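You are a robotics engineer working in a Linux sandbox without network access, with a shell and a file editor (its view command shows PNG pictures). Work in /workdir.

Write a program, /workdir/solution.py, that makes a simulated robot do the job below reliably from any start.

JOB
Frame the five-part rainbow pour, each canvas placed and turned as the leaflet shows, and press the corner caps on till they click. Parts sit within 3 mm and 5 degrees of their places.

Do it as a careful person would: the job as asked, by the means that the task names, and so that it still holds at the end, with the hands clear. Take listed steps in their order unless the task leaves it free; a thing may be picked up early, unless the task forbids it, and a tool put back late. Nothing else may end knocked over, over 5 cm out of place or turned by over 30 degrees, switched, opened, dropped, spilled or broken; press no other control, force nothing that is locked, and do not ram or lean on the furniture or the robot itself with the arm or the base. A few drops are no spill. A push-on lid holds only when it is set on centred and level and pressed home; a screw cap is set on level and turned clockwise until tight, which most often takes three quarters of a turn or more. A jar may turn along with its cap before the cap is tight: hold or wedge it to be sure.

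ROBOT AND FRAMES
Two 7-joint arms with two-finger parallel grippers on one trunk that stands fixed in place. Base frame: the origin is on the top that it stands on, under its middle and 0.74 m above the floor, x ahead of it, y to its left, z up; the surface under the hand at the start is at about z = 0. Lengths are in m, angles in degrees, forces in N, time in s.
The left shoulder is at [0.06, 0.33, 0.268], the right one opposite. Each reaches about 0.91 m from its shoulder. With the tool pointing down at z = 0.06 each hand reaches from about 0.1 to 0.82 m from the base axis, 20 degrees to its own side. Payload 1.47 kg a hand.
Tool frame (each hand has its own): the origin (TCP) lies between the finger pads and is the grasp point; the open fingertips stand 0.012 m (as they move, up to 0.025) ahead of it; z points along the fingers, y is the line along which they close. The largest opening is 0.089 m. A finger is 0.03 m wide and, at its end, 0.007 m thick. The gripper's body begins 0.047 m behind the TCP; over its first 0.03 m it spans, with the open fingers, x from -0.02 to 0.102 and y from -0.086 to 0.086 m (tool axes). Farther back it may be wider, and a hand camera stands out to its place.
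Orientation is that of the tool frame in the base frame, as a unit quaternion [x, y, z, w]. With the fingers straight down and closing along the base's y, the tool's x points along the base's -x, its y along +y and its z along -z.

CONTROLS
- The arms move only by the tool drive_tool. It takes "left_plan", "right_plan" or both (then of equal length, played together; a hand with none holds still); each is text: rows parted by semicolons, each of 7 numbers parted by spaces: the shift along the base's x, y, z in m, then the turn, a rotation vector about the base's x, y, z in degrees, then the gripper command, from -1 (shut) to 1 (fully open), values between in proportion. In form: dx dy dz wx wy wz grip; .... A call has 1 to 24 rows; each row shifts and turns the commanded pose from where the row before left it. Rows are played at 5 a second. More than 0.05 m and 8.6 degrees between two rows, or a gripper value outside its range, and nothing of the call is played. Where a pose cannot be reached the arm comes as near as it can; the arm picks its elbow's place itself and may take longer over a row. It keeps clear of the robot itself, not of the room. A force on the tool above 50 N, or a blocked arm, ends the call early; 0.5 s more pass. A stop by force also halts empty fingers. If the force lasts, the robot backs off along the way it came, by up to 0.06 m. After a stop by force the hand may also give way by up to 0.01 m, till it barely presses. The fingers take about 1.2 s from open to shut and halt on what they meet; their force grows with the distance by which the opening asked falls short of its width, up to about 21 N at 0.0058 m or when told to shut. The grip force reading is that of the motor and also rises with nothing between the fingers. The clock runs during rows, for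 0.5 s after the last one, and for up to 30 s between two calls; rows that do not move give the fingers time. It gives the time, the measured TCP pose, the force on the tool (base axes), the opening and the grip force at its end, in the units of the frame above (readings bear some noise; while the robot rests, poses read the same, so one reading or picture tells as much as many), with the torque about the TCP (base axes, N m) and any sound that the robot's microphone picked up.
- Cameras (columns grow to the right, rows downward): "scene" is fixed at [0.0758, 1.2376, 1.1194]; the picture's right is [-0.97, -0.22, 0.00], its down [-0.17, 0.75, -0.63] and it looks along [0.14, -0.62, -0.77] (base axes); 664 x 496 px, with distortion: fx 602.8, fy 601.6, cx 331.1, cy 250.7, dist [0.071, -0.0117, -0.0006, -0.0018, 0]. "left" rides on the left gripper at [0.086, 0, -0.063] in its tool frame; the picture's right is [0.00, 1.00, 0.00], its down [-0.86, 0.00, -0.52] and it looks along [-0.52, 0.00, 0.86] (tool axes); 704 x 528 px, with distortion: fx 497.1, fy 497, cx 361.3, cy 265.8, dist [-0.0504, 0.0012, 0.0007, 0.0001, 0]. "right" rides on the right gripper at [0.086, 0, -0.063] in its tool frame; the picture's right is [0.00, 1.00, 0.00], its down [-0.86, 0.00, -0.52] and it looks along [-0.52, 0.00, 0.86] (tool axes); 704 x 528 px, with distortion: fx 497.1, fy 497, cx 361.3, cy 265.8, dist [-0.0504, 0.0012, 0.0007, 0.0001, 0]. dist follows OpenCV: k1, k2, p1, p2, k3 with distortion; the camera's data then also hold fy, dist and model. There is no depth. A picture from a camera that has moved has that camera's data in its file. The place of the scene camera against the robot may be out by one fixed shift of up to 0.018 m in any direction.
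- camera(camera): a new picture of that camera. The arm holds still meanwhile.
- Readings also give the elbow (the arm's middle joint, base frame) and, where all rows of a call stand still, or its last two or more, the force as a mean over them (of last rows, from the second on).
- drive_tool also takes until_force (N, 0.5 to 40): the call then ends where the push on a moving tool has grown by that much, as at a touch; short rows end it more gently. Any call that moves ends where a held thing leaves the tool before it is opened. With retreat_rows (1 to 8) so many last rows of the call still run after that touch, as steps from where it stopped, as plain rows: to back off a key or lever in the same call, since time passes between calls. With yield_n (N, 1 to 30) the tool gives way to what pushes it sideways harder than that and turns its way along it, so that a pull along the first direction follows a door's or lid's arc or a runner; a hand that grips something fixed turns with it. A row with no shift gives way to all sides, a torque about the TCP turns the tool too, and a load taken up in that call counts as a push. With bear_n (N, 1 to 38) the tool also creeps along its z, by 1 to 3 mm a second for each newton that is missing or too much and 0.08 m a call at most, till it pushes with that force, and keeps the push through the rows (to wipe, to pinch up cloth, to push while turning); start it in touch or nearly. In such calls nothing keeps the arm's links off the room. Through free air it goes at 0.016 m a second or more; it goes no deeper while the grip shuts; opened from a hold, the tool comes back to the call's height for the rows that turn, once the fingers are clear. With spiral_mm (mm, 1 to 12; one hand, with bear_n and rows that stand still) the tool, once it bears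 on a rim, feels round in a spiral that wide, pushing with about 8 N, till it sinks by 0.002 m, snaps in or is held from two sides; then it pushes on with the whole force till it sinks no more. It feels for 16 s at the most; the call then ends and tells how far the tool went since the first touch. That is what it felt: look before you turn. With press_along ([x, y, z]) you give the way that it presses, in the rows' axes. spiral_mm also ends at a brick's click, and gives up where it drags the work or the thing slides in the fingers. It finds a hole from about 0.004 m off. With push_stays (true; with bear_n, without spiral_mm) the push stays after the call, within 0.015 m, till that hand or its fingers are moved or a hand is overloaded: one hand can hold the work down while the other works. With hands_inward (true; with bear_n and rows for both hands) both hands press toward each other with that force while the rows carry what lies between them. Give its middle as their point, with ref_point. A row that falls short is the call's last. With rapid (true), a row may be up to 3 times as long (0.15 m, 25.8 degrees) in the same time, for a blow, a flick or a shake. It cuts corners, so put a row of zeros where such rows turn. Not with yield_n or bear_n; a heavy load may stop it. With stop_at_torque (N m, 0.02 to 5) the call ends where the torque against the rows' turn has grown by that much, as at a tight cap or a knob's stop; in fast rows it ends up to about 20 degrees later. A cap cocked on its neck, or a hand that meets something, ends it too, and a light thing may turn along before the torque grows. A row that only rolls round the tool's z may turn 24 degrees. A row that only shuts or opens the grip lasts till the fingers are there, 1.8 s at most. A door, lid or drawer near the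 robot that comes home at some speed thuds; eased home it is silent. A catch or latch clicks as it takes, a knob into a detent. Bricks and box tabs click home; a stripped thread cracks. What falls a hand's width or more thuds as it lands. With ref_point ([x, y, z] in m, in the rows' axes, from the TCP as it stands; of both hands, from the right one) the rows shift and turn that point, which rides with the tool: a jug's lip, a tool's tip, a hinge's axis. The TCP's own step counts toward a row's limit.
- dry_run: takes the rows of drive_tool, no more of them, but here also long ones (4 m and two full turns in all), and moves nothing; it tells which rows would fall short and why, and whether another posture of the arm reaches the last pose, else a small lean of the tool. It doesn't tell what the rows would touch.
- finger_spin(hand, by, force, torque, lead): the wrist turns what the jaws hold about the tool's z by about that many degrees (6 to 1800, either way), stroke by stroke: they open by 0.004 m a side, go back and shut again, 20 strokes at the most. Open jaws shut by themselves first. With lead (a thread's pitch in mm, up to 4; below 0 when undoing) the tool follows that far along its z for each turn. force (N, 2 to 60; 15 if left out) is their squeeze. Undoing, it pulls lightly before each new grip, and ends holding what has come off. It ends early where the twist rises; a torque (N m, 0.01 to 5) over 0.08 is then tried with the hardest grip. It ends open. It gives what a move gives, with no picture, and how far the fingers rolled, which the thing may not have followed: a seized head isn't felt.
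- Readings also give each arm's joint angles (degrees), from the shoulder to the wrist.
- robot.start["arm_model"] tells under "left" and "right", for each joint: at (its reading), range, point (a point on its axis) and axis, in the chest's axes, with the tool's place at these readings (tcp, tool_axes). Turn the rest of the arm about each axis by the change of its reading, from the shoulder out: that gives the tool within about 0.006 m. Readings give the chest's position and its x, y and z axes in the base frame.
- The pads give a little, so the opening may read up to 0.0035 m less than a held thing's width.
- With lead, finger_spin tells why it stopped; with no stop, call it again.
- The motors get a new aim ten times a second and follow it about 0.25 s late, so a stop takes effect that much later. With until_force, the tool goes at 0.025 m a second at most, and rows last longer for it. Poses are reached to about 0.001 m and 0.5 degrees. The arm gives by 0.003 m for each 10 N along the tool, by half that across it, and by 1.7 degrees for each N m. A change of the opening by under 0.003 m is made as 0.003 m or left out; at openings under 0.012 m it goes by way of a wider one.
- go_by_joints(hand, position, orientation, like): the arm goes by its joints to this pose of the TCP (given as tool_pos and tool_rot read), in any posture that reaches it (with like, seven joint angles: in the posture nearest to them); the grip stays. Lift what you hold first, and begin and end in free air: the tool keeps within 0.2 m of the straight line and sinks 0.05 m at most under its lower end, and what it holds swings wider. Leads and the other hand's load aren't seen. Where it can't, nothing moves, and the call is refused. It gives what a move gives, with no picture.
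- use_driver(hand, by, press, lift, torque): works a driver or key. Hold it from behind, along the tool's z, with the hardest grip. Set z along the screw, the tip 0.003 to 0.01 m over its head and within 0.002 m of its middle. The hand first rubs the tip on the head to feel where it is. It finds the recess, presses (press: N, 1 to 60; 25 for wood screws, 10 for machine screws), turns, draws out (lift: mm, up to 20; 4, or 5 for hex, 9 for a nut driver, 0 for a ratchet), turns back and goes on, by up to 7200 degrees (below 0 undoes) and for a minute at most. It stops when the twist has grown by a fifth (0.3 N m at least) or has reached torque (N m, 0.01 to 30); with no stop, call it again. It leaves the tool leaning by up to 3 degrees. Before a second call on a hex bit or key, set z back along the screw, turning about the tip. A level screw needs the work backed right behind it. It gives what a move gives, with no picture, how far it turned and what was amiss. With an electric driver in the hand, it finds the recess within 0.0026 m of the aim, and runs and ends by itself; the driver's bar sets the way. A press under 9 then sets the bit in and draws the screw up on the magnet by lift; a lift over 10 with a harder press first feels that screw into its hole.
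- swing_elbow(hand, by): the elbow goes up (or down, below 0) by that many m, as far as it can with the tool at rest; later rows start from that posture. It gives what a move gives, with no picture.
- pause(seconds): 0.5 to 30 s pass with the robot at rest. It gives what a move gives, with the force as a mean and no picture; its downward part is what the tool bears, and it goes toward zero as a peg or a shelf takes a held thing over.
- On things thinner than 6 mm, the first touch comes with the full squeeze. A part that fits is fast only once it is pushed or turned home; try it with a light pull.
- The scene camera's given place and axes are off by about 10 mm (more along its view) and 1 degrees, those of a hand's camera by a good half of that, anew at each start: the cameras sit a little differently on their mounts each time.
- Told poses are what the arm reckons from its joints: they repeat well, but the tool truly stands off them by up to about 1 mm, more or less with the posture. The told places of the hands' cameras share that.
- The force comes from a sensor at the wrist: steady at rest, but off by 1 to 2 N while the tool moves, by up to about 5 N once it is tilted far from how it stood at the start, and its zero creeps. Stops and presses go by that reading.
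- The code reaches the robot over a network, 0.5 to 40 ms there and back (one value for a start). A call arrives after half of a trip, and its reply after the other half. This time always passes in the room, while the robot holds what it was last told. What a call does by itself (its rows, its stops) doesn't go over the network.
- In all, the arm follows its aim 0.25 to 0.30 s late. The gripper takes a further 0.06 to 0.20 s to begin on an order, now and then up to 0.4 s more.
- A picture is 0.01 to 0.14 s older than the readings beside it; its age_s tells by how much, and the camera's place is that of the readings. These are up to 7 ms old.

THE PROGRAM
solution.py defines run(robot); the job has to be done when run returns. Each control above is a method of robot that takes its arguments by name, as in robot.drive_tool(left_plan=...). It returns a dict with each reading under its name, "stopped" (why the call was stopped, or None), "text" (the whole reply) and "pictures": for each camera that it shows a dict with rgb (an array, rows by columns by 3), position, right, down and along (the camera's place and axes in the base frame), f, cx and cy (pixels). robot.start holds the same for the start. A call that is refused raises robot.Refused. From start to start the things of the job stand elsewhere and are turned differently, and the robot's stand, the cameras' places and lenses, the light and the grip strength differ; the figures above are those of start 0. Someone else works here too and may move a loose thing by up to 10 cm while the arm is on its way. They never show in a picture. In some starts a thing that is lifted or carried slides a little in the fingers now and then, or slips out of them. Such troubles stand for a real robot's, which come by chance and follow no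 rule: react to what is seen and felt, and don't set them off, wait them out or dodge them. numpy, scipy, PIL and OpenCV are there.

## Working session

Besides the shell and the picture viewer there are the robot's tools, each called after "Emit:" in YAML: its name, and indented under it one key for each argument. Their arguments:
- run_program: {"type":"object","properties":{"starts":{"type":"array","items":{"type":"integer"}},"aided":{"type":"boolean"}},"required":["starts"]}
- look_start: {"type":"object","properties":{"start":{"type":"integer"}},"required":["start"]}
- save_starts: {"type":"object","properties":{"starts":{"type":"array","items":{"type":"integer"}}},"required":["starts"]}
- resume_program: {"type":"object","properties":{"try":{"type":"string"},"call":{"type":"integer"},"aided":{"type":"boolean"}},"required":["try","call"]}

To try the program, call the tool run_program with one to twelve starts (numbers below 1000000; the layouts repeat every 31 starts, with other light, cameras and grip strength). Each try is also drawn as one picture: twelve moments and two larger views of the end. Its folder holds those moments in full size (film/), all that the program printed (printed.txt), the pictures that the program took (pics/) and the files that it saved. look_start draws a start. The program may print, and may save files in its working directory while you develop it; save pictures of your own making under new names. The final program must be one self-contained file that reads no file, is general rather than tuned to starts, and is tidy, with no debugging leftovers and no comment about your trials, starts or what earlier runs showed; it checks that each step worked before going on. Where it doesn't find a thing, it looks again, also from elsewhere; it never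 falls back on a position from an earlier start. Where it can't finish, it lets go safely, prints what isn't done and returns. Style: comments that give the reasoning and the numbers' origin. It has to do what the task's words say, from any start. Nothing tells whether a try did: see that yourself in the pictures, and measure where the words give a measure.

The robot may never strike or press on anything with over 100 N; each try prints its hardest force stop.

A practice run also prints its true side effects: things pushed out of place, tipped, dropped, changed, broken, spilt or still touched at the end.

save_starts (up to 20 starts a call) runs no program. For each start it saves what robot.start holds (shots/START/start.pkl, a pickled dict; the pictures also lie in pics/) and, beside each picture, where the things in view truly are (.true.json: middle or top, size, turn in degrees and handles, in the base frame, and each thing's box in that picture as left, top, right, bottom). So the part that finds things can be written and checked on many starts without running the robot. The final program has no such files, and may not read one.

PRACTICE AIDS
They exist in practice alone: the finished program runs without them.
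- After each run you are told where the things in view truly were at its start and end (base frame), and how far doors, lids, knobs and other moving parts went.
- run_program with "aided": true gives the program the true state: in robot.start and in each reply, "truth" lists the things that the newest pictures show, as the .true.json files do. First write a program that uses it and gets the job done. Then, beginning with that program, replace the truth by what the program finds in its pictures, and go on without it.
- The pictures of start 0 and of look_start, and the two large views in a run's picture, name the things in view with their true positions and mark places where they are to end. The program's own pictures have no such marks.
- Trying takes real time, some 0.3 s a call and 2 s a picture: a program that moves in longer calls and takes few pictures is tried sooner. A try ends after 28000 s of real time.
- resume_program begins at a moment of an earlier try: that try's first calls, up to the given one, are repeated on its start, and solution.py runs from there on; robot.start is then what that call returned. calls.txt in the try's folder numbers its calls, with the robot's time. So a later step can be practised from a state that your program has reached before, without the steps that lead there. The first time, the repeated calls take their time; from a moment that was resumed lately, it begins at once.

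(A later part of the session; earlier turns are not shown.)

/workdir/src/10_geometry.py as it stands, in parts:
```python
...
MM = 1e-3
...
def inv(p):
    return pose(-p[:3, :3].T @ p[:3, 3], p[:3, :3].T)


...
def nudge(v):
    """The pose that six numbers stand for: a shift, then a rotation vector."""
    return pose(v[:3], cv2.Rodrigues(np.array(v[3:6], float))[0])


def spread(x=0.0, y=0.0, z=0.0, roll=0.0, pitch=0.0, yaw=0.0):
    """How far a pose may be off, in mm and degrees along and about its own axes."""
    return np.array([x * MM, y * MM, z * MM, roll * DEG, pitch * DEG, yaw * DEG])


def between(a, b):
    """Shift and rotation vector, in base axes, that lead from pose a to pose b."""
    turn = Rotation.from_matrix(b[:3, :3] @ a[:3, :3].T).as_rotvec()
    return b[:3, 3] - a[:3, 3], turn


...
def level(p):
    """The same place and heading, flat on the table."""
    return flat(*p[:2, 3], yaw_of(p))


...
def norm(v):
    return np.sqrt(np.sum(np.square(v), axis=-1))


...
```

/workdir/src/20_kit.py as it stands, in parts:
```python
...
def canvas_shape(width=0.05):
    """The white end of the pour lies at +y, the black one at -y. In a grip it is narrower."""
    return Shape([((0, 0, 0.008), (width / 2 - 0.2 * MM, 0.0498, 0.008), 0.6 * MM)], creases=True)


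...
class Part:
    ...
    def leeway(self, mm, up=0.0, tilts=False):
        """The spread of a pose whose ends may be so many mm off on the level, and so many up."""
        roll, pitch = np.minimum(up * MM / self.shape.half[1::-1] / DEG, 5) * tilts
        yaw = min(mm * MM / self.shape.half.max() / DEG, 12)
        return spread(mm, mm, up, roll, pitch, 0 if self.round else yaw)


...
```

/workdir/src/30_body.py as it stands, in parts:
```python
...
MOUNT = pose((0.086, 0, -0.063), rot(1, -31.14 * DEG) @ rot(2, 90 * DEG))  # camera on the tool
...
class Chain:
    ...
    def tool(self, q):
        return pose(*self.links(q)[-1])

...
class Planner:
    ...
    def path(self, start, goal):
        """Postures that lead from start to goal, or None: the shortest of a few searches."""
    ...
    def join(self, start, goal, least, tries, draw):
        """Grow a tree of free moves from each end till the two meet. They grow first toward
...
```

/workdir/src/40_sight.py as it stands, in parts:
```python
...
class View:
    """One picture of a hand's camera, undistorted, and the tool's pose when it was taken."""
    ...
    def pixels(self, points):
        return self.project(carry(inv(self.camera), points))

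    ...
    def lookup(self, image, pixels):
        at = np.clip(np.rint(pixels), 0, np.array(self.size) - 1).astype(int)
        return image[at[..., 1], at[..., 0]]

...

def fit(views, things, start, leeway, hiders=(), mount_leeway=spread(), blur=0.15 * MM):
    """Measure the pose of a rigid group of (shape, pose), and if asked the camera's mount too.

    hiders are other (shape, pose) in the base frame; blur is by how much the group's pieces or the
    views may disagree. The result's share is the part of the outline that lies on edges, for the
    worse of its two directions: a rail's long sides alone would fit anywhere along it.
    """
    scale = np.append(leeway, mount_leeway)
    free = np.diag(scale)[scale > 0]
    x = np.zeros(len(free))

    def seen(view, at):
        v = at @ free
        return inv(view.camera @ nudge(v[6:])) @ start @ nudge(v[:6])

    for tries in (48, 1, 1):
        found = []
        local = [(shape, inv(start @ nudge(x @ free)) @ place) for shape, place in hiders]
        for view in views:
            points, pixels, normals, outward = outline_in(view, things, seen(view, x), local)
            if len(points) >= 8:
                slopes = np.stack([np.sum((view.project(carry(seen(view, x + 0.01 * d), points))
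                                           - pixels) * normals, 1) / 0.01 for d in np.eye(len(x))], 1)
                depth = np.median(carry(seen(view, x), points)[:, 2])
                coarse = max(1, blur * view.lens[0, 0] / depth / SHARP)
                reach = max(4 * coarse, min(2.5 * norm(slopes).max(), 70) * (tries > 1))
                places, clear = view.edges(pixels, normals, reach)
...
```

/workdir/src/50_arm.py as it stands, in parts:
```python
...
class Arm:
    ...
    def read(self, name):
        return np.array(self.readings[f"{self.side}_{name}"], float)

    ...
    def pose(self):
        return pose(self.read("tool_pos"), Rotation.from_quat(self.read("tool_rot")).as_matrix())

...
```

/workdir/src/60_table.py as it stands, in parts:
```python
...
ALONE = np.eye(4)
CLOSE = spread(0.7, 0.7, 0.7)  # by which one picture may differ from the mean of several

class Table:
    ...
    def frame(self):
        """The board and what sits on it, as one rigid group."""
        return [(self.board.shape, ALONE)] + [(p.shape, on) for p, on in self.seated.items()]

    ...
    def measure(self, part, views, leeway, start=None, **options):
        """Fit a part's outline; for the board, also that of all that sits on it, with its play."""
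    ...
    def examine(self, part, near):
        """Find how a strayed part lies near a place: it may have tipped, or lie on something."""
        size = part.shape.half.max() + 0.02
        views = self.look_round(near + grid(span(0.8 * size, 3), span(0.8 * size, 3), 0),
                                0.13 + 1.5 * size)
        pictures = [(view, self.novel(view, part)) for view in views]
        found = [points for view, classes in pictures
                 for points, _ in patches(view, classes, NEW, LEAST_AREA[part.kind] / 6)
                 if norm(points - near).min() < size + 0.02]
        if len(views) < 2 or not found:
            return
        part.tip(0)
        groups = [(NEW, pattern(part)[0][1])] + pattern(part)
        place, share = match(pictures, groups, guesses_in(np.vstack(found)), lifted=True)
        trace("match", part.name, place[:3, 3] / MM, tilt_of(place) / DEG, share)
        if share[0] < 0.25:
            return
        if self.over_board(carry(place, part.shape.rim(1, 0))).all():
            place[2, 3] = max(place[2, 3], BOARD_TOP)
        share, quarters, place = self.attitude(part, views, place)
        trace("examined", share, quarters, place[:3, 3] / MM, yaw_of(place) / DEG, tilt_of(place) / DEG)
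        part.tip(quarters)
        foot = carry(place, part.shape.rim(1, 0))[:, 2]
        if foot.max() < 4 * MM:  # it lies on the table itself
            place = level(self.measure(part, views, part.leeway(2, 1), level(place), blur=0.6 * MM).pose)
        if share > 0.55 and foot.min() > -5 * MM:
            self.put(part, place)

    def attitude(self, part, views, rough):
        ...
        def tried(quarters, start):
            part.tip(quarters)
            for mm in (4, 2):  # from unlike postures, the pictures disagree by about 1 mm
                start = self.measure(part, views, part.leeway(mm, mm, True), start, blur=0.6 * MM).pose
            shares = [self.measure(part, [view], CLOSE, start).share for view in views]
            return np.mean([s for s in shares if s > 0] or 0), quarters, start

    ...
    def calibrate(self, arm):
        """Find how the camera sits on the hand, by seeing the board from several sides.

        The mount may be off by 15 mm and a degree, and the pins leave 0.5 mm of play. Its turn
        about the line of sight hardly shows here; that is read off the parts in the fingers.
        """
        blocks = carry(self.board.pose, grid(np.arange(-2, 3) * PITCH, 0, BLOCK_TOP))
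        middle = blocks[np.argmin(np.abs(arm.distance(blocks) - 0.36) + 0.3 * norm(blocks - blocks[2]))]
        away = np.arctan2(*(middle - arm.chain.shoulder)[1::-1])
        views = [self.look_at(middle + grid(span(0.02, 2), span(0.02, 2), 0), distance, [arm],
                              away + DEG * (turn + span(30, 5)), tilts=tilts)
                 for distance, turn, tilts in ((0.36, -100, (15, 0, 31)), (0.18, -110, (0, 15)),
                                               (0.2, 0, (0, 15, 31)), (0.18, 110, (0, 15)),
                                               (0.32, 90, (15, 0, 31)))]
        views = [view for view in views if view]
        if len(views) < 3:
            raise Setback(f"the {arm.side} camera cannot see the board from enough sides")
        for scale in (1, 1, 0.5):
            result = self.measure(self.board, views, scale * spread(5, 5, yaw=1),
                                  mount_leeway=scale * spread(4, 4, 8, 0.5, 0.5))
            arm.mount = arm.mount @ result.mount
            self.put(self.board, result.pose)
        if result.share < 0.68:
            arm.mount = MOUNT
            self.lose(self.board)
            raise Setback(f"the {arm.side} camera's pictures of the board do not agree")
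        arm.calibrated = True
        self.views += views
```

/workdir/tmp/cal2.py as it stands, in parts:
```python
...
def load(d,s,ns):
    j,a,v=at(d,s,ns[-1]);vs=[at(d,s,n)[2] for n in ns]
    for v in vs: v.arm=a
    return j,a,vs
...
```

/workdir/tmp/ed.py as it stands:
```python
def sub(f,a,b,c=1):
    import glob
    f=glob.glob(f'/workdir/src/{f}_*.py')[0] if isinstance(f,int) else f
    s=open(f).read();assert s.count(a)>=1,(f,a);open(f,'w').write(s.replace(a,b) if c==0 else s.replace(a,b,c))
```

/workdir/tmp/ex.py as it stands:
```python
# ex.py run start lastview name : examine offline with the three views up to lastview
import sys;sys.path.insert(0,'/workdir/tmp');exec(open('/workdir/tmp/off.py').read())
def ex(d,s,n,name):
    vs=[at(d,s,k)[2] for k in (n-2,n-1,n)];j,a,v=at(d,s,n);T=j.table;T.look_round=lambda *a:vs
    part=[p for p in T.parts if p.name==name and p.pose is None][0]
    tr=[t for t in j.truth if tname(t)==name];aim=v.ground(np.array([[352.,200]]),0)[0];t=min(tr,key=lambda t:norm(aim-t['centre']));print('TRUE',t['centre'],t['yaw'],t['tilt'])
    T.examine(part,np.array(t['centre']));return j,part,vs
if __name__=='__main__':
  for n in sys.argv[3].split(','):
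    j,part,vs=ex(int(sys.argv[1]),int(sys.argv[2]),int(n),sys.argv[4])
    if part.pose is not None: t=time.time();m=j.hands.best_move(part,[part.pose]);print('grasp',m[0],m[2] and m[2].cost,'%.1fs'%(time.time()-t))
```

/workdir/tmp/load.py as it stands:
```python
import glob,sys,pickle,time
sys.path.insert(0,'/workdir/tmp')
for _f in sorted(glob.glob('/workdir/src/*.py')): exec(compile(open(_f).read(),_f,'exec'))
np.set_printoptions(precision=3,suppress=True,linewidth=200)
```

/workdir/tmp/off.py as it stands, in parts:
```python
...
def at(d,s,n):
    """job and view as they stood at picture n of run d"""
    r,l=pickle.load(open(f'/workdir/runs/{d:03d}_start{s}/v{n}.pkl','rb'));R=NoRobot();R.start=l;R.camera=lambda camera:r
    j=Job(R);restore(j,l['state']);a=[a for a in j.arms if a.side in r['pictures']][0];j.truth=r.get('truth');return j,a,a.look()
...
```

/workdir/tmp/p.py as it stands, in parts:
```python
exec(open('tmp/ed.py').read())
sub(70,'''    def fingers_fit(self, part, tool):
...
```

```bash
cd /workdir && cat > tmp/t4.py <<'E'
import sys;sys.path.insert(0,'/workdir/tmp');exec(open('/workdir/tmp/off.py').read());U=spread(1,1,1,1,1,1)
import os,re
np.set_printoptions(precision=2,suppress=True,linewidth=200)
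def mnt(m): return np.concatenate(between(np.eye(4),inv(MOUNT)@m))/U
E0=View.edges
def E1(self,pixels,normals,reach,G=2.2):
    image = cv2.GaussianBlur((self.rgb.astype(np.float32)/255)**G, (0, 0), 0.6)
    steps = np.arange(-reach - 1.5, reach + 1.6, 0.5)
    line = pixels[:, None] + steps[:, None] * normals[:, None]
    aside = normals[:, None, ::-1] * (1, -1)
    profile = sum(cv2.remap(image, (line + k * aside).astype(np.float32), None, cv2.INTER_CUBIC) for k in (-1.5, 0, 1.5)) / 3
    lv=255*np.maximum(profile,0)**(1/G)
    slope = norm(profile[:, 2:] - profile[:, :-2])
    before, here, after = slope[:, :-2], slope[:, 1:-1], slope[:, 2:]
    peak = (here > before) & (here >= after) & self.lookup(self.framed, line[:, 2:-2])
    place = steps[2:-2] + 0.25 * (before - after) / np.minimum(before - 2 * here + after, -1e-9)
    height = np.maximum(norm(lv[:,3:-1]-lv[:,1:-3]) - 2.5, 0) * peak
    best = np.argsort(-height, 1)[:, :4]
    height = np.take_along_axis(height, best, 1)
    return np.take_along_axis(place * peak, best, 1), height / (height + 6)
def info(D):
    N=len(glob.glob(D+'/v*.pkl'));out=[]
    for n in range(N):
        r,l=pickle.load(open(f'{D}/v{n}.pkl','rb'));st=l['state'];out.append((list(r['pictures'])[0],[a['calibrated'] for a in st['arms']]))
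        if st['surveyed']: break
    return out,[a['mount'] for a in pickle.load(open(f'{D}/v{N-1}.pkl','rb'))[1]['state']['arms']]
if __name__=='__main__':
  for D in sorted(glob.glob('/workdir/runs/0%s_start*'%sys.argv[1])):
    d,s=map(int,re.findall(r'(\d+)_start(\d+)',D)[0]);I,final=info(D)
    for k,side in enumerate(('left','right')):
        e=next(n for n,(h,c) in enumerate(I) if c[k]);ns=[n for n in range(e-5,e) if I[n][0]==side]
        j,a,_=at(d,s,ns[-1]);vs=[at(d,s,n)[2] for n in ns];T=j.table;b0=T.board.pose;o=[]
        for v in vs: v.arm=a
        for E,roll in ((E0,0),(E0,.5),(E1,0),(E1,.5)):
            View.edges=E;a.mount=MOUNT.copy();T.board.pose=b0
            for scale in (1,1,.5):
                r=T.measure(T.board,vs,scale*spread(5,5,yaw=1),mount_leeway=scale*spread(4,4,8,.5,.5,roll));a.mount=a.mount@r.mount;T.board.pose=r.pose
            o.append('%.2f z%5.1f r%5.2f'%(r.share,*mnt(a.mount)[[2,5]]))
        print(d,s,side[0],' | '.join(o),'final roll %5.2f'%mnt(final[k])[5],flush=True)
E
(python3 tmp/t4.py 45 > tmp/o1.txt & python3 tmp/t4.py 46 > tmp/o2.txt; wait); cat tmp/o1.txt tmp/o2.txt
```

```text
45 31 l 0.83 z  2.9 r 0.00 | 0.86 z  2.9 r 0.73 | 0.75 z  2.9 r 0.00 | 0.78 z  2.9 r 0.61 final roll  0.76
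45 31 r 0.92 z -4.7 r-0.00 | 0.93 z -4.5 r-0.49 | 0.90 z -4.6 r-0.00 | 0.90 z -4.4 r-0.68 final roll -0.00
45 33 l 0.85 z-10.8 r-0.00 | 0.86 z-10.7 r 0.60 | 0.94 z-10.6 r-0.00 | 0.94 z-10.6 r 0.28 final roll  0.14
45 33 r 0.95 z -2.0 r-0.00 | 0.95 z -2.0 r-0.20 | 0.96 z -1.9 r-0.00 | 0.96 z -1.9 r-0.26 final roll -0.42
45 34 l 0.92 z  0.1 r-0.00 | 0.93 z  0.1 r 0.19 | 0.95 z  0.1 r 0.00 | 0.95 z  0.1 r 0.27 final roll -0.40
45 34 r 0.92 z -2.0 r 0.00 | 0.92 z -2.0 r-0.10 | 0.92 z -2.0 r 0.00 | 0.93 z -2.0 r-0.27 final roll  0.50
45 37 l 0.84 z -5.6 r-0.00 | 0.86 z -5.6 r 0.44 | 0.84 z -5.7 r-0.00 | 0.85 z -5.7 r 0.10 final roll -0.12
45 37 r 0.72 z -9.6 r 0.00 | 0.75 z -9.4 r 0.21 | 0.80 z -9.2 r-0.00 | 0.80 z -9.2 r 0.17 final roll  0.28
45 57 l 0.91 z -5.8 r-0.00 | 0.91 z -5.8 r-0.10 | 0.88 z -5.8 r-0.00 | 0.88 z -5.8 r-0.39 final roll  0.09
45 57 r 0.92 z -0.8 r 0.00 | 0.94 z -0.9 r 0.18 | 0.89 z -0.9 r 0.00 | 0.89 z -0.9 r 0.19 final roll  0.01
45 58 l 0.86 z  2.4 r-0.00 | 0.85 z  2.4 r-0.43 | 0.87 z  2.3 r-0.00 | 0.88 z  2.3 r-0.57 final roll  0.11
45 58 r 0.82 z -1.2 r 0.00 | 0.85 z -1.3 r 0.59 | 0.84 z -1.1 r-0.00 | 0.83 z -1.1 r 0.19 final roll  0.00
46 42 l 0.88 z-10.3 r-0.00 | 0.87 z-10.3 r-0.35 | 0.87 z-10.3 r-0.00 | 0.87 z-10.3 r-0.21 final roll  0.55
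46 42 r 0.81 z  3.4 r 0.00 | 0.82 z  3.3 r 0.20 | 0.91 z  3.4 r 0.00 | 0.89 z  3.3 r 0.25 final roll -0.31
46 46 l 0.90 z  5.7 r 0.00 | 0.89 z  5.7 r-0.09 | 0.93 z  5.7 r 0.00 | 0.92 z  5.7 r 0.17 final roll  0.40
46 46 r 0.87 z 14.3 r-0.00 | 0.87 z 14.3 r 0.15 | 0.88 z 14.4 r-0.00 | 0.90 z 14.4 r-0.57 final roll -0.36
46 47 l 0.87 z -0.1 r 0.00 | 0.87 z -0.1 r 0.30 | 0.94 z -0.2 r 0.00 | 0.94 z -0.2 r 0.38 final roll  0.24
46 47 r 0.95 z  6.6 r-0.00 | 0.95 z  6.5 r 0.25 | 0.94 z  6.6 r-0.00 | 0.93 z  6.5 r 0.16 final roll  0.27
46 48 l 0.75 z  1.2 r 0.00 | 0.75 z  1.2 r-0.06 | 0.76 z  1.2 r 0.00 | 0.72 z  1.2 r-0.30 final roll -0.14
46 48 r 0.93 z 12.7 r 0.00 | 0.92 z 12.7 r 0.23 | 0.97 z 12.8 r-0.00 | 0.97 z 12.8 r 0.07 final roll -0.04
46 49 l 0.85 z -5.9 r 0.00 | 0.85 z -5.9 r 0.83 | 0.81 z -6.0 r 0.00 | 0.82 z -5.9 r 0.84 final roll  0.24
46 49 r 0.95 z 18.6 r 0.00 | 0.95 z 18.7 r-0.59 | 0.93 z 18.7 r 0.00 | 0.95 z 18.7 r-0.65 final roll -0.23
46 50 l 0.86 z  7.2 r-0.00 | 0.85 z  7.1 r-0.27 | 0.97 z  7.2 r 0.00 | 0.97 z  7.2 r 0.22 final roll -0.26
46 50 r 0.90 z -7.1 r 0.00 | 0.81 z -7.4 r 0.81 | 0.81 z -7.3 r-0.00 | 0.81 z -7.3 r 0.60 final roll  0.24
46 52 l 0.90 z  2.0 r-0.00 | 0.91 z  2.0 r 0.08 | 0.96 z  2.1 r 0.00 | 0.96 z  2.1 r-0.17 final roll  0.21
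46 52 r 0.86 z -0.5 r-0.00 | 0.86 z -0.5 r-0.39 | 0.82 z -0.3 r-0.00 | 0.82 z -0.3 r-0.63 final roll -0.41
46 53 l 0.90 z  2.6 r 0.00 | 0.92 z  2.6 r 0.60 | 0.93 z  2.7 r 0.00 | 0.94 z  2.7 r 0.84 final roll  1.10
46 53 r 0.88 z  7.1 r-0.00 | 0.90 z  7.0 r 0.93 | 0.90 z  7.2 r-0.00 | 0.93 z  7.1 r 0.70 final roll -0.13
46 54 l 0.93 z  4.0 r-0.00 | 0.93 z  4.0 r-0.28 | 0.92 z  4.0 r-0.00 | 0.92 z  4.0 r-0.30 final roll -0.17
46 54 r 0.88 z 16.2 r 0.00 | 0.88 z 16.2 r-0.21 | 0.87 z 16.1 r 0.00 | 0.88 z 16.1 r-0.12 final roll -0.08
46 59 l 0.68 z  7.1 r 0.00 | 0.70 z  7.0 r 0.88 | 0.70 z  7.1 r-0.00 | 0.70 z  7.2 r 0.91 final roll  0.41
46 59 r 0.87 z  4.9 r-0.00 | 0.86 z  5.0 r 0.45 | 0.88 z  4.9 r-0.00 | 0.88 z  4.9 r 0.18 final roll  0.19
```

```bash
cd /workdir; grep -v "advance\|alone\|peck\|press\|above\| board " runs/046_start59/log.txt | cut -c1-120 | sed -n 48,190p
```

```text
   v76 down [ 0.01 -0.19  8.28]
   v77 seat yellow canvas 0.98 [ 1.08  0.88  0.3   0.    0.   -0.07]
   v77 == purple canvas left 1.49 0.00
   v79 hold 0.72 [-0.21  0.86 -0.11 -0.    0.27  0.01]
   v79 slid 0.83 [ 0.19  1.09 -0.44 -0.    0.9   0.03]
   v80 hold 0.91 [ 0.38  0.21 -0.53  0.01  0.29  0.02]
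   v80 down [ 0.15 -0.27  9.15]
   v81 seat purple canvas 0.93 [ 0.5  -0.3   0.55  0.    0.   -0.11]
   v84 seat red canvas 0.59 [ 0.33  0.62  0.95  0.4  -0.48 -0.35]
   v84 seat yellow canvas 0.64 [-0.38  0.16  0.23  1.26 -0.39 -0.12]
   v84 seat green canvas 0.67 [ 0.14 -0.35  0.61 -0.89  0.16 -0.12]
   v84 seat blue canvas 0.73 [-0.09  0.06  0.2  -0.44 -0.52  0.01]
   v84 seat purple canvas 0.66 [-0.34 -0.14  0.76 -1.34  0.2   0.06]
   v84 == long rail left 0.01 0.00
Setback: the long rail is no longer where it was
   v89 match long rail [463.41 149.61  -3.59] 0.00 [1.   1.   1.   0.94 1.   1.   1.  ]
   v89 examined 0.50 3 [457.4  147.02   2.84] 88.49 20.47
   v95 match long rail [465.1  149.44  -9.64] 0.06 [0.9  0.9  0.86 1.   1.   0.33 0.22]
   v95 examined 0.56 3 [465.9  151.34  -1.11] -91.62 10.46
   v95 == turn long rail 3 left [ 0.35 -0.25]
Setback: the long rail is no longer where it was
   v100 match long rail [463.87 148.45  -1.93] 0.00 [1. 1. 1. 1. 1. 1. 1.]
   v100 examined 0.58 0 [462.65 145.59   5.57] 88.46 0.49
   v100 == long rail left 0.01 0.00
   v103 hold 0.96 [-0.01  1.21  0.75  0.01 -0.19  0.03]
   v104 hold 0.92 [-0.    0.03  0.2   0.   -0.05 -0.  ]
   v104 down [-0.28 -0.14  0.56]
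   v105 seat long rail 1.00 [ 0.15 -0.04  0.29  0.    0.   -0.04]
   v105 relay? 3.46 0.01 3.00
   v105 == long rail right 3.46 2.70
Setback: the long rail is no longer where it was
   v110 match long rail [513.95 119.97  -0.27] 0.18 [1.   1.   1.   0.94 1.   0.83 1.  ]
   v110 examined 0.50 0 [517.13 114.05   4.26] -91.94 3.85
   v115 match long rail [512.89 124.7   -1.96] 0.09 [1.   1.   1.   1.   1.   0.83 0.67]
   v115 examined 0.62 0 [514.   122.29  -1.45] -91.87 0.36
   v115 relay? 3.46 0.01 3.00
   v115 == long rail right 3.46 2.70
Setback: the long rail is no longer where it was
   v120 match long rail [514.18 119.65  -1.16] 0.00 [1.   1.   1.   0.89 1.   1.   1.  ]
   v120 examined 0.50 3 [516.77 118.59  -4.42] 88.07 12.12
   v124 match long rail [514.1  121.49  -7.13] 0.61 [0.99 0.99 0.97 0.5  0.33 0.94 1.  ]
   v124 examined 0.52 2 [517.9  116.6   -9.34] -91.90 5.47
   v128 match long rail [511.82 124.61  -8.33] 0.11 [1.   1.   0.97 0.78 0.67 1.   1.  ]
   v128 examined 0.58 0 [509.1  121.92  -0.87] 88.14 13.31
   v128 relay? 3.45 0.01 3.00
   v128 == long rail right 3.45 2.70
Setback: the long rail is no longer where it was
   v133 match long rail [514.13 119.26   2.29] 0.01 [1.   1.   1.   0.89 1.   0.83 1.  ]
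   v133 examined 0.47 1 [516.66 118.3   -2.11] -91.92 10.44
   v137 match long rail [514.74 122.64  -8.22] 0.28 [0.99 0.99 0.97 1.   1.   0.5  0.33]
   v137 examined 0.45 0 [510.67 115.82  -5.91] 88.03 0.90
   v141 match long rail [511.85 126.54  -6.61] 0.71 [0.99 0.99 0.97 0.89 1.   0.78 0.61]
   v141 examined 0.63 0 [513.64 122.32  -2.53] -91.89 0.35
   v141 relay? 3.45 0.01 3.00
   v141 == long rail right 3.45 2.70
   v144 hold 1.00 [-0.1   0.14  0.23 -0.   -0.07  0.  ]
   v145 hold 1.00 [ 0.    0.01 -0.   -0.   -0.01  0.  ]
   v145 down [-0.17  0.16  0.4 ]
   v146 seat long rail 1.00 [ 0.   -0.    0.04  0.    0.   -0.02]
   v149 seat red canvas 0.90 [-0.04 -0.29  0.55  0.71 -0.36 -0.22]
   v149 seat yellow canvas 0.85 [-0.48 -0.72  0.46  1.16 -0.6  -0.01]
   v149 seat green canvas 0.85 [-0.1   0.15  0.72  0.38 -0.45  0.01]
   v149 seat blue canvas 0.77 [-0.25  0.3   0.7  -0.91 -0.12 -0.03]
   v149 seat purple canvas 0.75 [ 0.35  1.22 -0.07  1.05 -1.25  0.11]
   v149 seat long rail 0.51 [-0.11  0.01 -0.33  0.57  0.11  0.07]
   v149 seat long rail 0.72 [ 0.61  0.5   0.68 -0.39 -0.7  -0.06]
   v149 == short rail left 0.06 0.00
Setback: the short rail is no longer where it was
   v154 match short rail [276.33 -45.75   1.97] 0.00 [1. 1. 1. 1. 1. 1. 1.]
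   v154 examined 0.72 0 [276.13 -46.16  -0.11] -169.56 1.46
   v154 == short rail right 0.06 0.00
   v156 hold 0.83 [ 0.37  0.14 -0.03  0.    0.    0.  ]
   v156 slid 0.93 [0.9  0.15 2.86 0.   2.81 0.  ]
   v157 hold 0.95 [ 0.02 -0.   -0.02 -0.    0.01 -0.  ]
   v157 down [-0.02  0.35  0.73]
   v158 seat short rail 1.00 [-0.28  0.09 -0.12  0.    0.    0.02]
   v158 == short rail left 0.73 0.40
Setback: the short rail is no longer where it was
   v163 match short rail [251.13 447.91   2.83] 0.00 [1. 1. 1. 1. 1. 1. 1.]
   v163 examined 0.76 0 [249.3  447.36  -0.23] 177.63 0.98
   v163 == short rail left 0.72 0.40
   v165 hold 0.49 [-0.1   1.24 -0.01  0.01  0.02  0.03]
   v165 slid 0.95 [ 2.32  1.23 -0.91  0.01 -1.1   0.04]
   v166 hold 0.98 [ 0.01  0.05  0.11  0.    0.06 -0.01]
   v166 down [-0.4   0.28  1.85]
   v167 seat short rail 0.83 [-0.05  0.14 -0.11  0.    0.    0.14]
   v170 seat red canvas 0.96 [-0.02  0.3   0.35  1.12 -0.13 -0.12]
   v170 seat yellow canvas 0.90 [ 0.    0.16  0.22  1.29 -0.32  0.09]
   v170 seat green canvas 0.87 [ 0.03  0.1   0.3   0.61 -0.13  0.06]
   v170 seat blue canvas 0.82 [ 0.07  0.11  0.23 -0.31  0.14 -0.05]
   v170 seat purple canvas 0.82 [ 0.05 -0.06 -0.43  0.26 -0.65  0.12]
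   v170 seat short rail 0.67 [ 0.29  0.08  0.77 -0.26  0.24  0.21]
   v170 seat short rail 0.31 [ 0.06  0.33 -0.83 -1.02  0.22 -0.02]
   v173 seat short rail 0.87 [-0.18 -0.01 -0.47 -0.21 -0.25 -0.02]
   v173 == cap left 0.12 0.00
Setback: the cap is no longer where it was
   v178 match cap [398.88 -87.84   0.  ] 0.00 [1. 1. 1.]
   v178 examined 0.75 0 [397.51 -87.62   2.19] -169.95 3.52
   v178 == cap left 0.14 0.00
   v180 hold 0.30 [-0.22  0.26 -0.16 -0.   -0.   -0.  ]
   v180 slid 0.44 [ 1.7   0.1  -2.18 -0.    2.01 -0.  ]
Setback: the cap does not lie in the fingers as it should
   v181 hold 0.22 [-0.24  0.09 -0.12 -0.   -0.   -0.  ]
   v181 slid 0.40 [-2.75  0.12  2.81 -0.   -0.28  0.  ]
   v181 == cap left 0.04 0.00
   v183 hold 0.34 [ 0.23  0.19  0.08 -0.    0.    0.  ]
   v183 slid 0.45 [ 2.48  0.1  -2.   -0.    1.54 -0.  ]
Setback: the cap does not lie in the fingers as it should
   v184 hold 0.27 [ 0.18  0.19  0.11 -0.    0.   -0.  ]
   v184 slid 0.40 [ 2.94  0.16 -2.54 -0.    1.68  0.  ]
   v184 == cap left 0.04 0.00
   v186 hold 0.28 [ 0.17  0.15  0.11 -0.    0.    0.  ]
   v186 slid 0.52 [ 2.56  0.07 -2.06 -0.    1.79  0.  ]
   v186 pushed 0.53
   v186 pin 0.59 [-0.03  0.23  0.  ] [405.72 368.81  30.83]
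   v187 hold 0.48 [ 0.02  0.11  0.01 -0.    0.    0.  ]
   v187 slid 0.41 [-3.87  0.    9.86  0.   -0.31  0.  ]
   v187 pin 0.48 [-0.62  0.45  0.  ] [407.21 368.58  30.66]
   v187 down [-3.06 -0.19  3.82]
   v188 seat cap 0.95 [ 1.03  0.37 -0.04  0.    0.    0.  ]
   v189 == cap left 0.21 0.00
Setback: the cap is no longer where it was
   v194 match cap [ 245.   -190.66   -0.49] 0.00 [1. 1. 1.]
   v194 examined 0.76 0 [ 244.58 -188.71   -0.18] 166.92 2.37
   v194 == cap right 0.21 0.00
   v196 hold 1.00 [-0.13  0.05 -0.06 -0.   -0.    0.  ]
   v196 pin 0.61 [-0.04  0.04  0.  ] [312.21  10.37  31.12]
   v197 hold 1.00 [-0.    0.    0.01 -0.   -0.    0.  ]
   v197 pin 0.56 [-0.36  0.3   0.  ] [312.32  10.42  30.93]
   v197 down [-0.15 -0.04  2.72]
   v198 seat cap 0.97 [ 0.09  0.1  -0.08  0.    0.    0.  ]
   v199 == cap left 0.26 0.00
   v201 hold 0.30 [-0.21  0.29 -0.15 -0.   -0.    0.  ]
   v201 slid 0.46 [ 1.48  0.1  -2.01 -0.    1.78 -0.  ]
   v201 pin 0.46 [-0.6  -0.39  0.  ] [166.83  49.37  30.32]
   v202 hold 0.51 [-0.03  0.02  0.06 -0.    0.01 -0.  ]
   v202 slid 0.94 [-2.47  0.67  2.49 -0.   -1.11  0.  ]
   v202 pin 0.78 [-0.35 -0.04  0.  ] [167.54  48.53  30.36]
   v202 down [0.58 0.01 2.74]
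   v203 seat cap 0.78 [ 0.31 -0.05 -0.    0.    0.    0.  ]
   v204 == cap left 1.68 0.90
   v206 hold 0.35 [ 0.    0.12 -0.06 -0.    0.   -0.  ]
   v206 slid 0.41 [-2.16  0.06  2.89 -0.   -0.71 -0.  ]
```

```bash
cd /workdir && cp -r src tmp/src_0540; cat > tmp/e.py <<'E'
exec(open('tmp/ed.py').read())
sub(40,'''def fit(views, things, start, leeway, hiders=(), mount_leeway=spread(), blur=0.15 * MM):
    """Measure the pose of a rigid group of (shape, pose), and if asked the camera's mount too.

    hiders are other (shape, pose) in the base frame; blur is by how much the group's pieces or the
    views may disagree. The result's share is the part of the outline that lies on edges, for the
    worse of its two directions: a rail's long sides alone would fit anywhere along it.
    """
    scale = np.append(leeway, mount_leeway)
    free = np.diag(scale)[scale > 0]
    x = np.zeros(len(free))

    def seen(view, at):
        v = at @ free
        return inv(view.camera @ nudge(v[6:])) @ start @ nudge(v[:6])

    for tries in (48, 1, 1):
        found = []
        local = [(shape, inv(start @ nudge(x @ free)) @ place) for shape, place in hiders]
''','''def fit(views, things, start, leeway, hiders=(), mount_leeway=spread(), sway=0.0, blur=0.15 * MM):
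    """Measure the pose of a rigid group of (shape, pose), and if asked the camera's mount too.

    hiders are other (shape, pose) in the base frame. sway is by how many degrees each view may
    point off its told way, blur by how much the group's pieces may be out of place in it. The
    result's share is the part of the outline that lies on edges, for the worse of its two
    directions: a rail's long sides alone would fit anywhere along it.
    """
    scale = np.concatenate([leeway, mount_leeway] + [spread(roll=sway, pitch=sway)] * len(views))
    free = np.diag(scale)[scale > 0]
    x = np.zeros(len(free))

    def seen(view, at):
        moved, mount, *swayed = (at @ free).reshape(-1, 6)
        return inv(view.camera @ nudge(mount + swayed[views.index(view)])) @ start @ nudge(moved)

    for tries in (48, 1, 1):
        found = []
        local = [(shape, inv(start @ nudge(x @ free)) @ place) for shape, place in hiders]
''')
E
python3 tmp/e.py; grep -n "def nudge" -A5 src/10_geometry.py; grep -n "def spread" -A5 src/10_geometry.py; cat tmp/exall.py; cat tmp/ed.py
```

```text
55:def nudge(v):
56-    """The pose that six numbers stand for: a shift, then a rotation vector."""
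57-    return pose(v[:3], cv2.Rodrigues(np.array(v[3:6], float))[0])
58-
59-
60-def spread(x=0.0, y=0.0, z=0.0, roll=0.0, pitch=0.0, yaw=0.0):
60:def spread(x=0.0, y=0.0, z=0.0, roll=0.0, pitch=0.0, yaw=0.0):
61-    """How far a pose may be off, in mm and degrees along and about its own axes."""
62-    return np.array([x * MM, y * MM, z * MM, roll * DEG, pitch * DEG, yaw * DEG])
63-
64-
65-def between(a, b):
import sys;sys.path.insert(0,'/workdir/tmp');__n=__name__;__name__='x';exec(open('/workdir/tmp/ex.py').read())
import glob,re,io,contextlib
for f in sorted(glob.glob('runs/0%s_*/log.txt'%sys.argv[1])):
    d,s=map(int,re.findall(r'\d+',f)[:2]);c=collections.Counter()
    for m in re.finditer(r'v(\d+) match ([a-z ]+) \[',open(f).read()):
        c[m[2]]+=1
        if c[m[2]]>2 or not re.search(sys.argv[2],m[2]): continue
        o=io.StringIO()
        try:
            with contextlib.redirect_stdout(o): ex(d,s,int(m[1]),m[2])
        except Exception as e: print(d,s,m[1],'ERR',repr(e)[:50]);continue
        L=re.sub(' +',' ',o.getvalue()).strip().split('\n');print(d,s,m[1],m[2],L[0][4:],'|',L[-1][14:])
def sub(f,a,b,c=1):
    import glob
    f=glob.glob(f'/workdir/src/{f}_*.py')[0] if isinstance(f,int) else f
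    s=open(f).read();assert s.count(a)>=1,(f,a);open(f,'w').write(s.replace(a,b) if c==0 else s.replace(a,b,c))
```

```bash
cd /workdir && cat > tmp/t5.py <<'E'
import sys;__n=__name__;__name__='x';exec(open('/workdir/tmp/t4.py').read())
for D in sorted(glob.glob('/workdir/runs/0%s_start*'%sys.argv[1])):
    d,s=map(int,re.findall(r'(\d+)_start(\d+)',D)[0]);I,final=info(D)
    holds=[int(x) for x in re.findall(r'v(\d+) hold',open(D+'/log.txt').read())]
    for k,side in enumerate(('left','right')):
        e=next(n for n,(h,c) in enumerate(I) if c[k]);ns=[n for n in range(e-5,e) if I[n][0]==side]
        j,a,_=at(d,s,ns[-1]);vs=[at(d,s,n)[2] for n in ns];T=j.table;b0=T.board.pose;o=[]
        for v in vs: v.arm=a
        H=[]
        for n in holds[::2]:
            j2,a2,v2=at(d,s,n)
            if a2.side==side and a2.part and a2.part.kind!='cap': H.append((a2,v2))
            if len(H)==2: break
        for sway,roll in ((0,0),(.1,0),(.2,0),(.15,.3)):
            a.mount=MOUNT.copy();T.board.pose=b0;t=time.process_time()
            for scale in (1,1,.5):
                r=T.measure(T.board,vs,scale*spread(5,5,yaw=1),mount_leeway=scale*spread(4,4,8,.5,.5,roll),sway=sway);a.mount=a.mount@r.mount;T.board.pose=r.pose
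            ys=[];t=time.process_time()-t
            for a2,v2 in H:
                a2.mount=a.mount;pads=pose((0,0,.018));sh=canvas_shape(a2.width) if a2.part.kind=='canvas' else a2.part.shape
                f=fit([v2],[(sh,inv(pads)@a2.hold)],v2.tool@pads,spread(2,2,1,.1,.5,.08),mount_leeway=spread(yaw=.5));ys.append((inv(v2.tool)@f.pose)[1,3]/MM)
            o.append('%.2f y %5.2f'%(r.share,np.mean(ys) if ys else 0))
        print(d,s,side[0],' | '.join(o),'%.1fs'%t,flush=True)
E
(python3 tmp/t5.py 45 > tmp/o1.txt & python3 tmp/t5.py 46 > tmp/o2.txt; wait); cat tmp/o1.txt tmp/o2.txt;  cat tmp/o1.txt tmp/o2.txt | awk '{a+=$6^2;b+=$10^2;c+=$14^2;d+=$18^2}END{print sqrt(a/NR),sqrt(b/NR),sqrt(c/NR),sqrt(d/NR)}'
```

```text
45 31 l 0.83 y -0.17 | 0.90 y -0.10 | 0.91 y -0.03 | 0.91 y -0.04 1.2s
45 31 r 0.92 y  0.00 | 0.95 y  0.00 | 0.90 y  0.00 | 0.94 y  0.00 1.4s
45 33 l 0.85 y  0.20 | 0.91 y  0.11 | 0.91 y  0.08 | 0.91 y -0.03 1.3s
45 33 r 0.95 y -0.13 | 0.96 y  0.10 | 0.96 y  0.37 | 0.97 y  0.25 1.3s
45 34 l 0.92 y -0.15 | 0.94 y -0.33 | 0.94 y -0.35 | 0.94 y -0.34 1.3s
45 34 r 0.92 y  0.15 | 0.92 y  0.25 | 0.92 y  0.34 | 0.92 y  0.35 1.2s
45 37 l 0.84 y -0.15 | 0.91 y -0.46 | 0.91 y -0.49 | 0.91 y -0.47 1.5s
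45 37 r 0.72 y -0.53 | 0.89 y -0.53 | 0.90 y -0.48 | 0.89 y -0.50 1.4s
45 57 l 0.91 y -0.07 | 0.91 y -0.15 | 0.91 y -0.15 | 0.92 y -0.15 1.4s
45 57 r 0.92 y  0.09 | 0.98 y  0.15 | 0.98 y  0.19 | 0.98 y  0.19 1.2s
45 58 l 0.86 y -0.23 | 0.85 y  0.14 | 0.86 y  0.24 | 0.85 y  0.19 1.5s
45 58 r 0.82 y  0.00 | 0.87 y  0.00 | 0.87 y  0.00 | 0.86 y  0.00 1.6s
46 42 l 0.88 y -0.62 | 0.97 y -0.67 | 0.97 y -0.64 | 0.97 y -0.65 1.2s
46 42 r 0.81 y  0.20 | 0.97 y  0.30 | 0.95 y  0.35 | 0.97 y  0.33 1.4s
46 46 l 0.90 y  0.18 | 0.89 y -0.05 | 0.89 y -0.05 | 0.89 y -0.05 1.3s
46 46 r 0.87 y -0.42 | 0.88 y -0.30 | 0.87 y -0.18 | 0.87 y -0.22 1.3s
46 47 l 0.87 y -0.13 | 0.90 y -0.33 | 0.90 y -0.49 | 0.90 y -0.48 1.2s
46 47 r 0.95 y  0.16 | 0.98 y -0.08 | 0.98 y -0.03 | 0.98 y  0.15 1.3s
46 48 l 0.75 y -0.63 | 0.89 y -0.11 | 0.90 y -0.06 | 0.90 y -0.18 1.5s
46 48 r 0.93 y -0.05 | 0.91 y -0.13 | 0.91 y -0.14 | 0.91 y -0.15 1.5s
46 49 l 0.85 y  0.81 | 0.97 y -0.10 | 0.97 y -0.16 | 0.97 y -0.14 1.4s
46 49 r 0.95 y -0.16 | 0.94 y  0.08 | 0.91 y  0.36 | 0.93 y  0.17 1.3s
46 50 l 0.86 y  0.02 | 0.88 y -0.07 | 0.89 y -0.06 | 0.87 y  0.30 1.3s
46 50 r 0.90 y  0.05 | 0.92 y -0.07 | 0.93 y -0.08 | 0.92 y -0.07 1.4s
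46 52 l 0.90 y -0.27 | 0.92 y -0.01 | 0.92 y -0.02 | 0.93 y -0.03 1.3s
46 52 r 0.86 y  0.18 | 0.88 y  0.35 | 0.89 y  0.39 | 0.89 y  0.41 1.3s
46 53 l 0.90 y  0.38 | 0.92 y -0.09 | 0.91 y -0.13 | 0.92 y -0.15 1.3s
46 53 r 0.88 y -0.08 | 0.91 y  0.26 | 0.90 y  0.37 | 0.91 y  0.28 1.3s
46 54 l 0.93 y  0.02 | 0.95 y -0.15 | 0.95 y -0.16 | 0.95 y -0.18 1.3s
46 54 r 0.88 y -0.18 | 0.90 y -0.04 | 0.90 y -0.01 | 0.90 y -0.02 1.4s
46 59 l 0.68 y  0.58 | 0.85 y -1.14 | 0.87 y -1.38 | 0.85 y -1.35 1.4s
46 59 r 0.87 y  0.00 | 0.93 y  0.17 | 0.94 y  0.17 | 0.94 y  0.34 1.3s
0.300266 0.311919 0.363606 0.359818
```

```bash
cd /workdir && sed -e "s/0%s_start\*/0%s_start59/" -e "s/if len(H)==2: break/pass/" -e "s/o.append('%.2f y %5.2f'%(r.share,np.mean(ys) if ys else 0))/print(sway,mnt(a.mount),r.pose[:2,3]\/MM,np.array(ys))/" tmp/t5.py > tmp/t6.py; python3 tmp/t6.py 46
```

```text
0 [-0.53  0.99  7.08 -0.21 -0.86  0.  ] [285.88 211.15] [ 1.18 -0.01  0.21  0.02  0.15  0.22  0.02  0.05]
0.1 [-3.41  0.65  7.55 -0.37 -0.12  0.  ] [285.45 211.48] [-0.55 -1.72 -1.53 -1.69 -1.56 -1.48 -1.75 -1.8 ]
0.2 [-3.83  0.35  7.47 -0.44 -0.    0.  ] [285.03 211.33] [-0.8  -1.96 -1.77 -1.94 -1.81 -1.72 -2.   -2.05]
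0.15 [-3.63  0.4   7.48 -0.42 -0.11  0.33] [286.02 211.2 ] [-0.77 -1.94 -1.75 -1.91 -1.78 -1.69 -1.96 -1.98]
46 59 l  1.4s
0 [ 1.89 -4.46  4.94 -0.04 -0.35 -0.  ] [287.43 209.85] [-0.01  0.01 -0.  ]
0.1 [ 2.17 -4.42  5.04 -0.05 -0.42 -0.  ] [287.15 209.78] [0.16 0.17 0.18]
0.2 [ 2.2  -4.47  5.04 -0.07 -0.43 -0.  ] [286.93 209.7 ] [0.17 0.17 0.19]
0.15 [ 2.6  -4.47  5.01 -0.07 -0.57  0.39] [287.93 209.54] [0.34 0.33 0.38]
46 59 r  1.4s
```

```bash
cd /workdir && cat > tmp/e.py <<'E'
exec(open('tmp/ed.py').read())
sub(60,'''mount_leeway=scale * spread(4, 4, 8, 0.5, 0.5))''','''mount_leeway=scale * spread(4, 4, 8, 0.5, 0.5), sway=0.1)''')
sub(60,'''if result.share < 0.68:''','''if result.share < 0.7:''')
E
python3 tmp/e.py; cat tmp/ex.py; time python3 tmp/exall.py '[34][35679]' '.' > tmp/o1.txt; wc -l tmp/o1.txt; head -5 tmp/o1.txt
```

```text
# ex.py run start lastview name : examine offline with the three views up to lastview
import sys;sys.path.insert(0,'/workdir/tmp');exec(open('/workdir/tmp/off.py').read())
def ex(d,s,n,name):
    vs=[at(d,s,k)[2] for k in (n-2,n-1,n)];j,a,v=at(d,s,n);T=j.table;T.look_round=lambda *a:vs
    part=[p for p in T.parts if p.name==name and p.pose is None][0]
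    tr=[t for t in j.truth if tname(t)==name];aim=v.ground(np.array([[352.,200]]),0)[0];t=min(tr,key=lambda t:norm(aim-t['centre']));print('TRUE',t['centre'],t['yaw'],t['tilt'])
    T.examine(part,np.array(t['centre']));return j,part,vs
if __name__=='__main__':
  for n in sys.argv[3].split(','):
    j,part,vs=ex(int(sys.argv[1]),int(sys.argv[2]),int(n),sys.argv[4])
    if part.pose is not None: t=time.time();m=j.hands.best_move(part,[part.pose]);print('grasp',m[0],m[2] and m[2].cost,'%.1fs'%(time.time()-t))
64 tmp/o1.txt
33 0 38 green canvas  [0.545, 0.006, 0.008] -14.0 0 | 0.93 0 [545.37 5.5 -0.02] -13.76 0.06
33 0 67 short rail  [0.174, 0.4, 0.01] 103.0 0 | 0.87 0 [174.34 399.85 -0.05] -76.50 0.25
33 0 72 short rail  [0.177, 0.399, 0.01] 97.0 0 | 0.96 0 [177.07 398.85 -0.25] -82.62 0.75
33 0 89 cap  [0.428, 0.58, 0.008] -163.0 180 | 0.77 2 [428.64 579.63 0.7 ] 12.20 0.88
33 0 95 cap  [0.348, 0.598, 0.008] -19.0 180 | 0.80 2 [348.34 598.16 0.45] -85.52 2.05
real	3m4.177s
user	2m46.626s
sys	0m19.540s
```

```bash
cd /workdir && cat > tmp/e.py <<'E'
exec(open('tmp/ed.py').read())
sub(60,'''part.leeway(2, 1), level(place), blur=0.6 * MM).pose)''','''part.leeway(2, 1), level(place), **UNLIKE).pose)''')
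sub(60,'''            for mm in (4, 2):  # from unlike postures, the pictures disagree by about 1 mm
                start = self.measure(part, views, part.leeway(mm, mm, True), start, blur=0.6 * MM).pose
            shares = [self.measure(part, [view], CLOSE, start).share for view in views]''','''            for mm in (4, 2):
                start = self.measure(part, views, part.leeway(mm, mm, True), start, **UNLIKE).pose
            shares = [self.measure(part, [view], CLOSE, start, sway=0.15).share for view in views]''')
sub(60,'''CLOSE = spread''','''UNLIKE = {"sway": 0.15, "blur": 0.4 * MM}  # by which pictures from unlike postures disagree
CLOSE = spread''')
E
python3 tmp/e.py; python3 tmp/exall.py '[34][35679]' '.' > tmp/o2.txt; python3 - <<'E'
import re,numpy as np
for a,b in zip(open('/workdir/tmp/o1.txt'),open('/workdir/tmp/o2.txt')):
    if 'ERR' in a: continue
    h=a.split('|')[0];f=lambda s:[float(x) for x in re.findall(r'-?\d+\.?\d*',s)]
    A,B,t=f(a.split('|')[1]),f(b.split('|')[1]),f(h)[3:]
    if len(A)!=7 or len(B)!=7: continue
    if A[1]!=B[1] or abs(A[0]-B[0])>.08 or abs(A[6]-B[6])>3 or B[0]<.65 or abs(A[4]-B[4])>1.5: print(h.split('[')[0],'z%.0f t%.0f'%(t[2]*1e3,t[4]),*['| %.2f q%g e%.1f z%.1f t%.0f'%(X[0],X[1],np.hypot(X[2]-t[0]*1e3,X[3]-t[1]*1e3),X[4],X[6]) for X in (A,B)])
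E
```

```text
36 8 32 cap   z8 t88 | 0.81 q1 e0.4 z-1.1 t1 | 0.94 q1 e0.5 z-1.7 t1
37 17 62 short rail   z10 t0 | 0.94 q0 e2.4 z-0.2 t7 | 0.84 q0 e0.3 z-0.0 t0
37 25 46 blue canvas   z24 t12 | 0.71 q0 e1.7 z15.7 t11 | 0.64 q0 e1.9 z16.6 t12
37 25 66 blue canvas   z24 t12 | 0.75 q0 e1.8 z15.4 t11 | 0.63 q0 e1.9 z16.8 t11
39 25 24 purple canvas   z8 t0 | 0.37 q0 e30.5 z-1.9 t3 | 0.35 q0 e31.5 z-0.0 t1
39 25 104 cap   z19 t88 | 0.75 q1 e1.5 z11.4 t7 | 0.84 q1 e1.8 z9.1 t14
43 25 15 cap   z8 t90 | 0.74 q1 e0.9 z-1.0 t1 | 0.75 q1 e1.4 z-3.2 t9
45 34 84 cap   z8 t88 | 0.77 q1 e2.0 z-0.8 t11 | 0.81 q1 e0.6 z-1.2 t2
45 37 90 cap   z8 t90 | 0.66 q1 e3.1 z-7.2 t18 | 0.65 q1 e2.7 z-8.4 t15
46 53 60 short rail   z10 t0 | 0.68 q0 e1.4 z-1.2 t4 | 0.84 q0 e0.9 z-0.4 t0
46 59 49 yellow canvas   z8 t0 | 0.79 q0 e1.2 z1.2 t1 | 0.97 q0 e1.5 z0.1 t0
46 59 89 long rail   z10 t0 | 0.50 q3 e8.3 z2.8 t20 | 0.69 q0 e5.6 z0.7 t2
46 59 95 long rail   z10 t0 | 0.56 q3 e9.5 z-1.1 t10 | 0.77 q1 e2.2 z-1.8 t6
46 59 154 short rail   z10 t0 | 0.72 q0 e2.8 z-0.1 t1 | 0.80 q0 e2.7 z-0.0 t2
46 59 163 short rail   z10 t0 | 0.76 q0 e2.8 z-0.2 t1 | 0.85 q0 e2.3 z-0.1 t0
```

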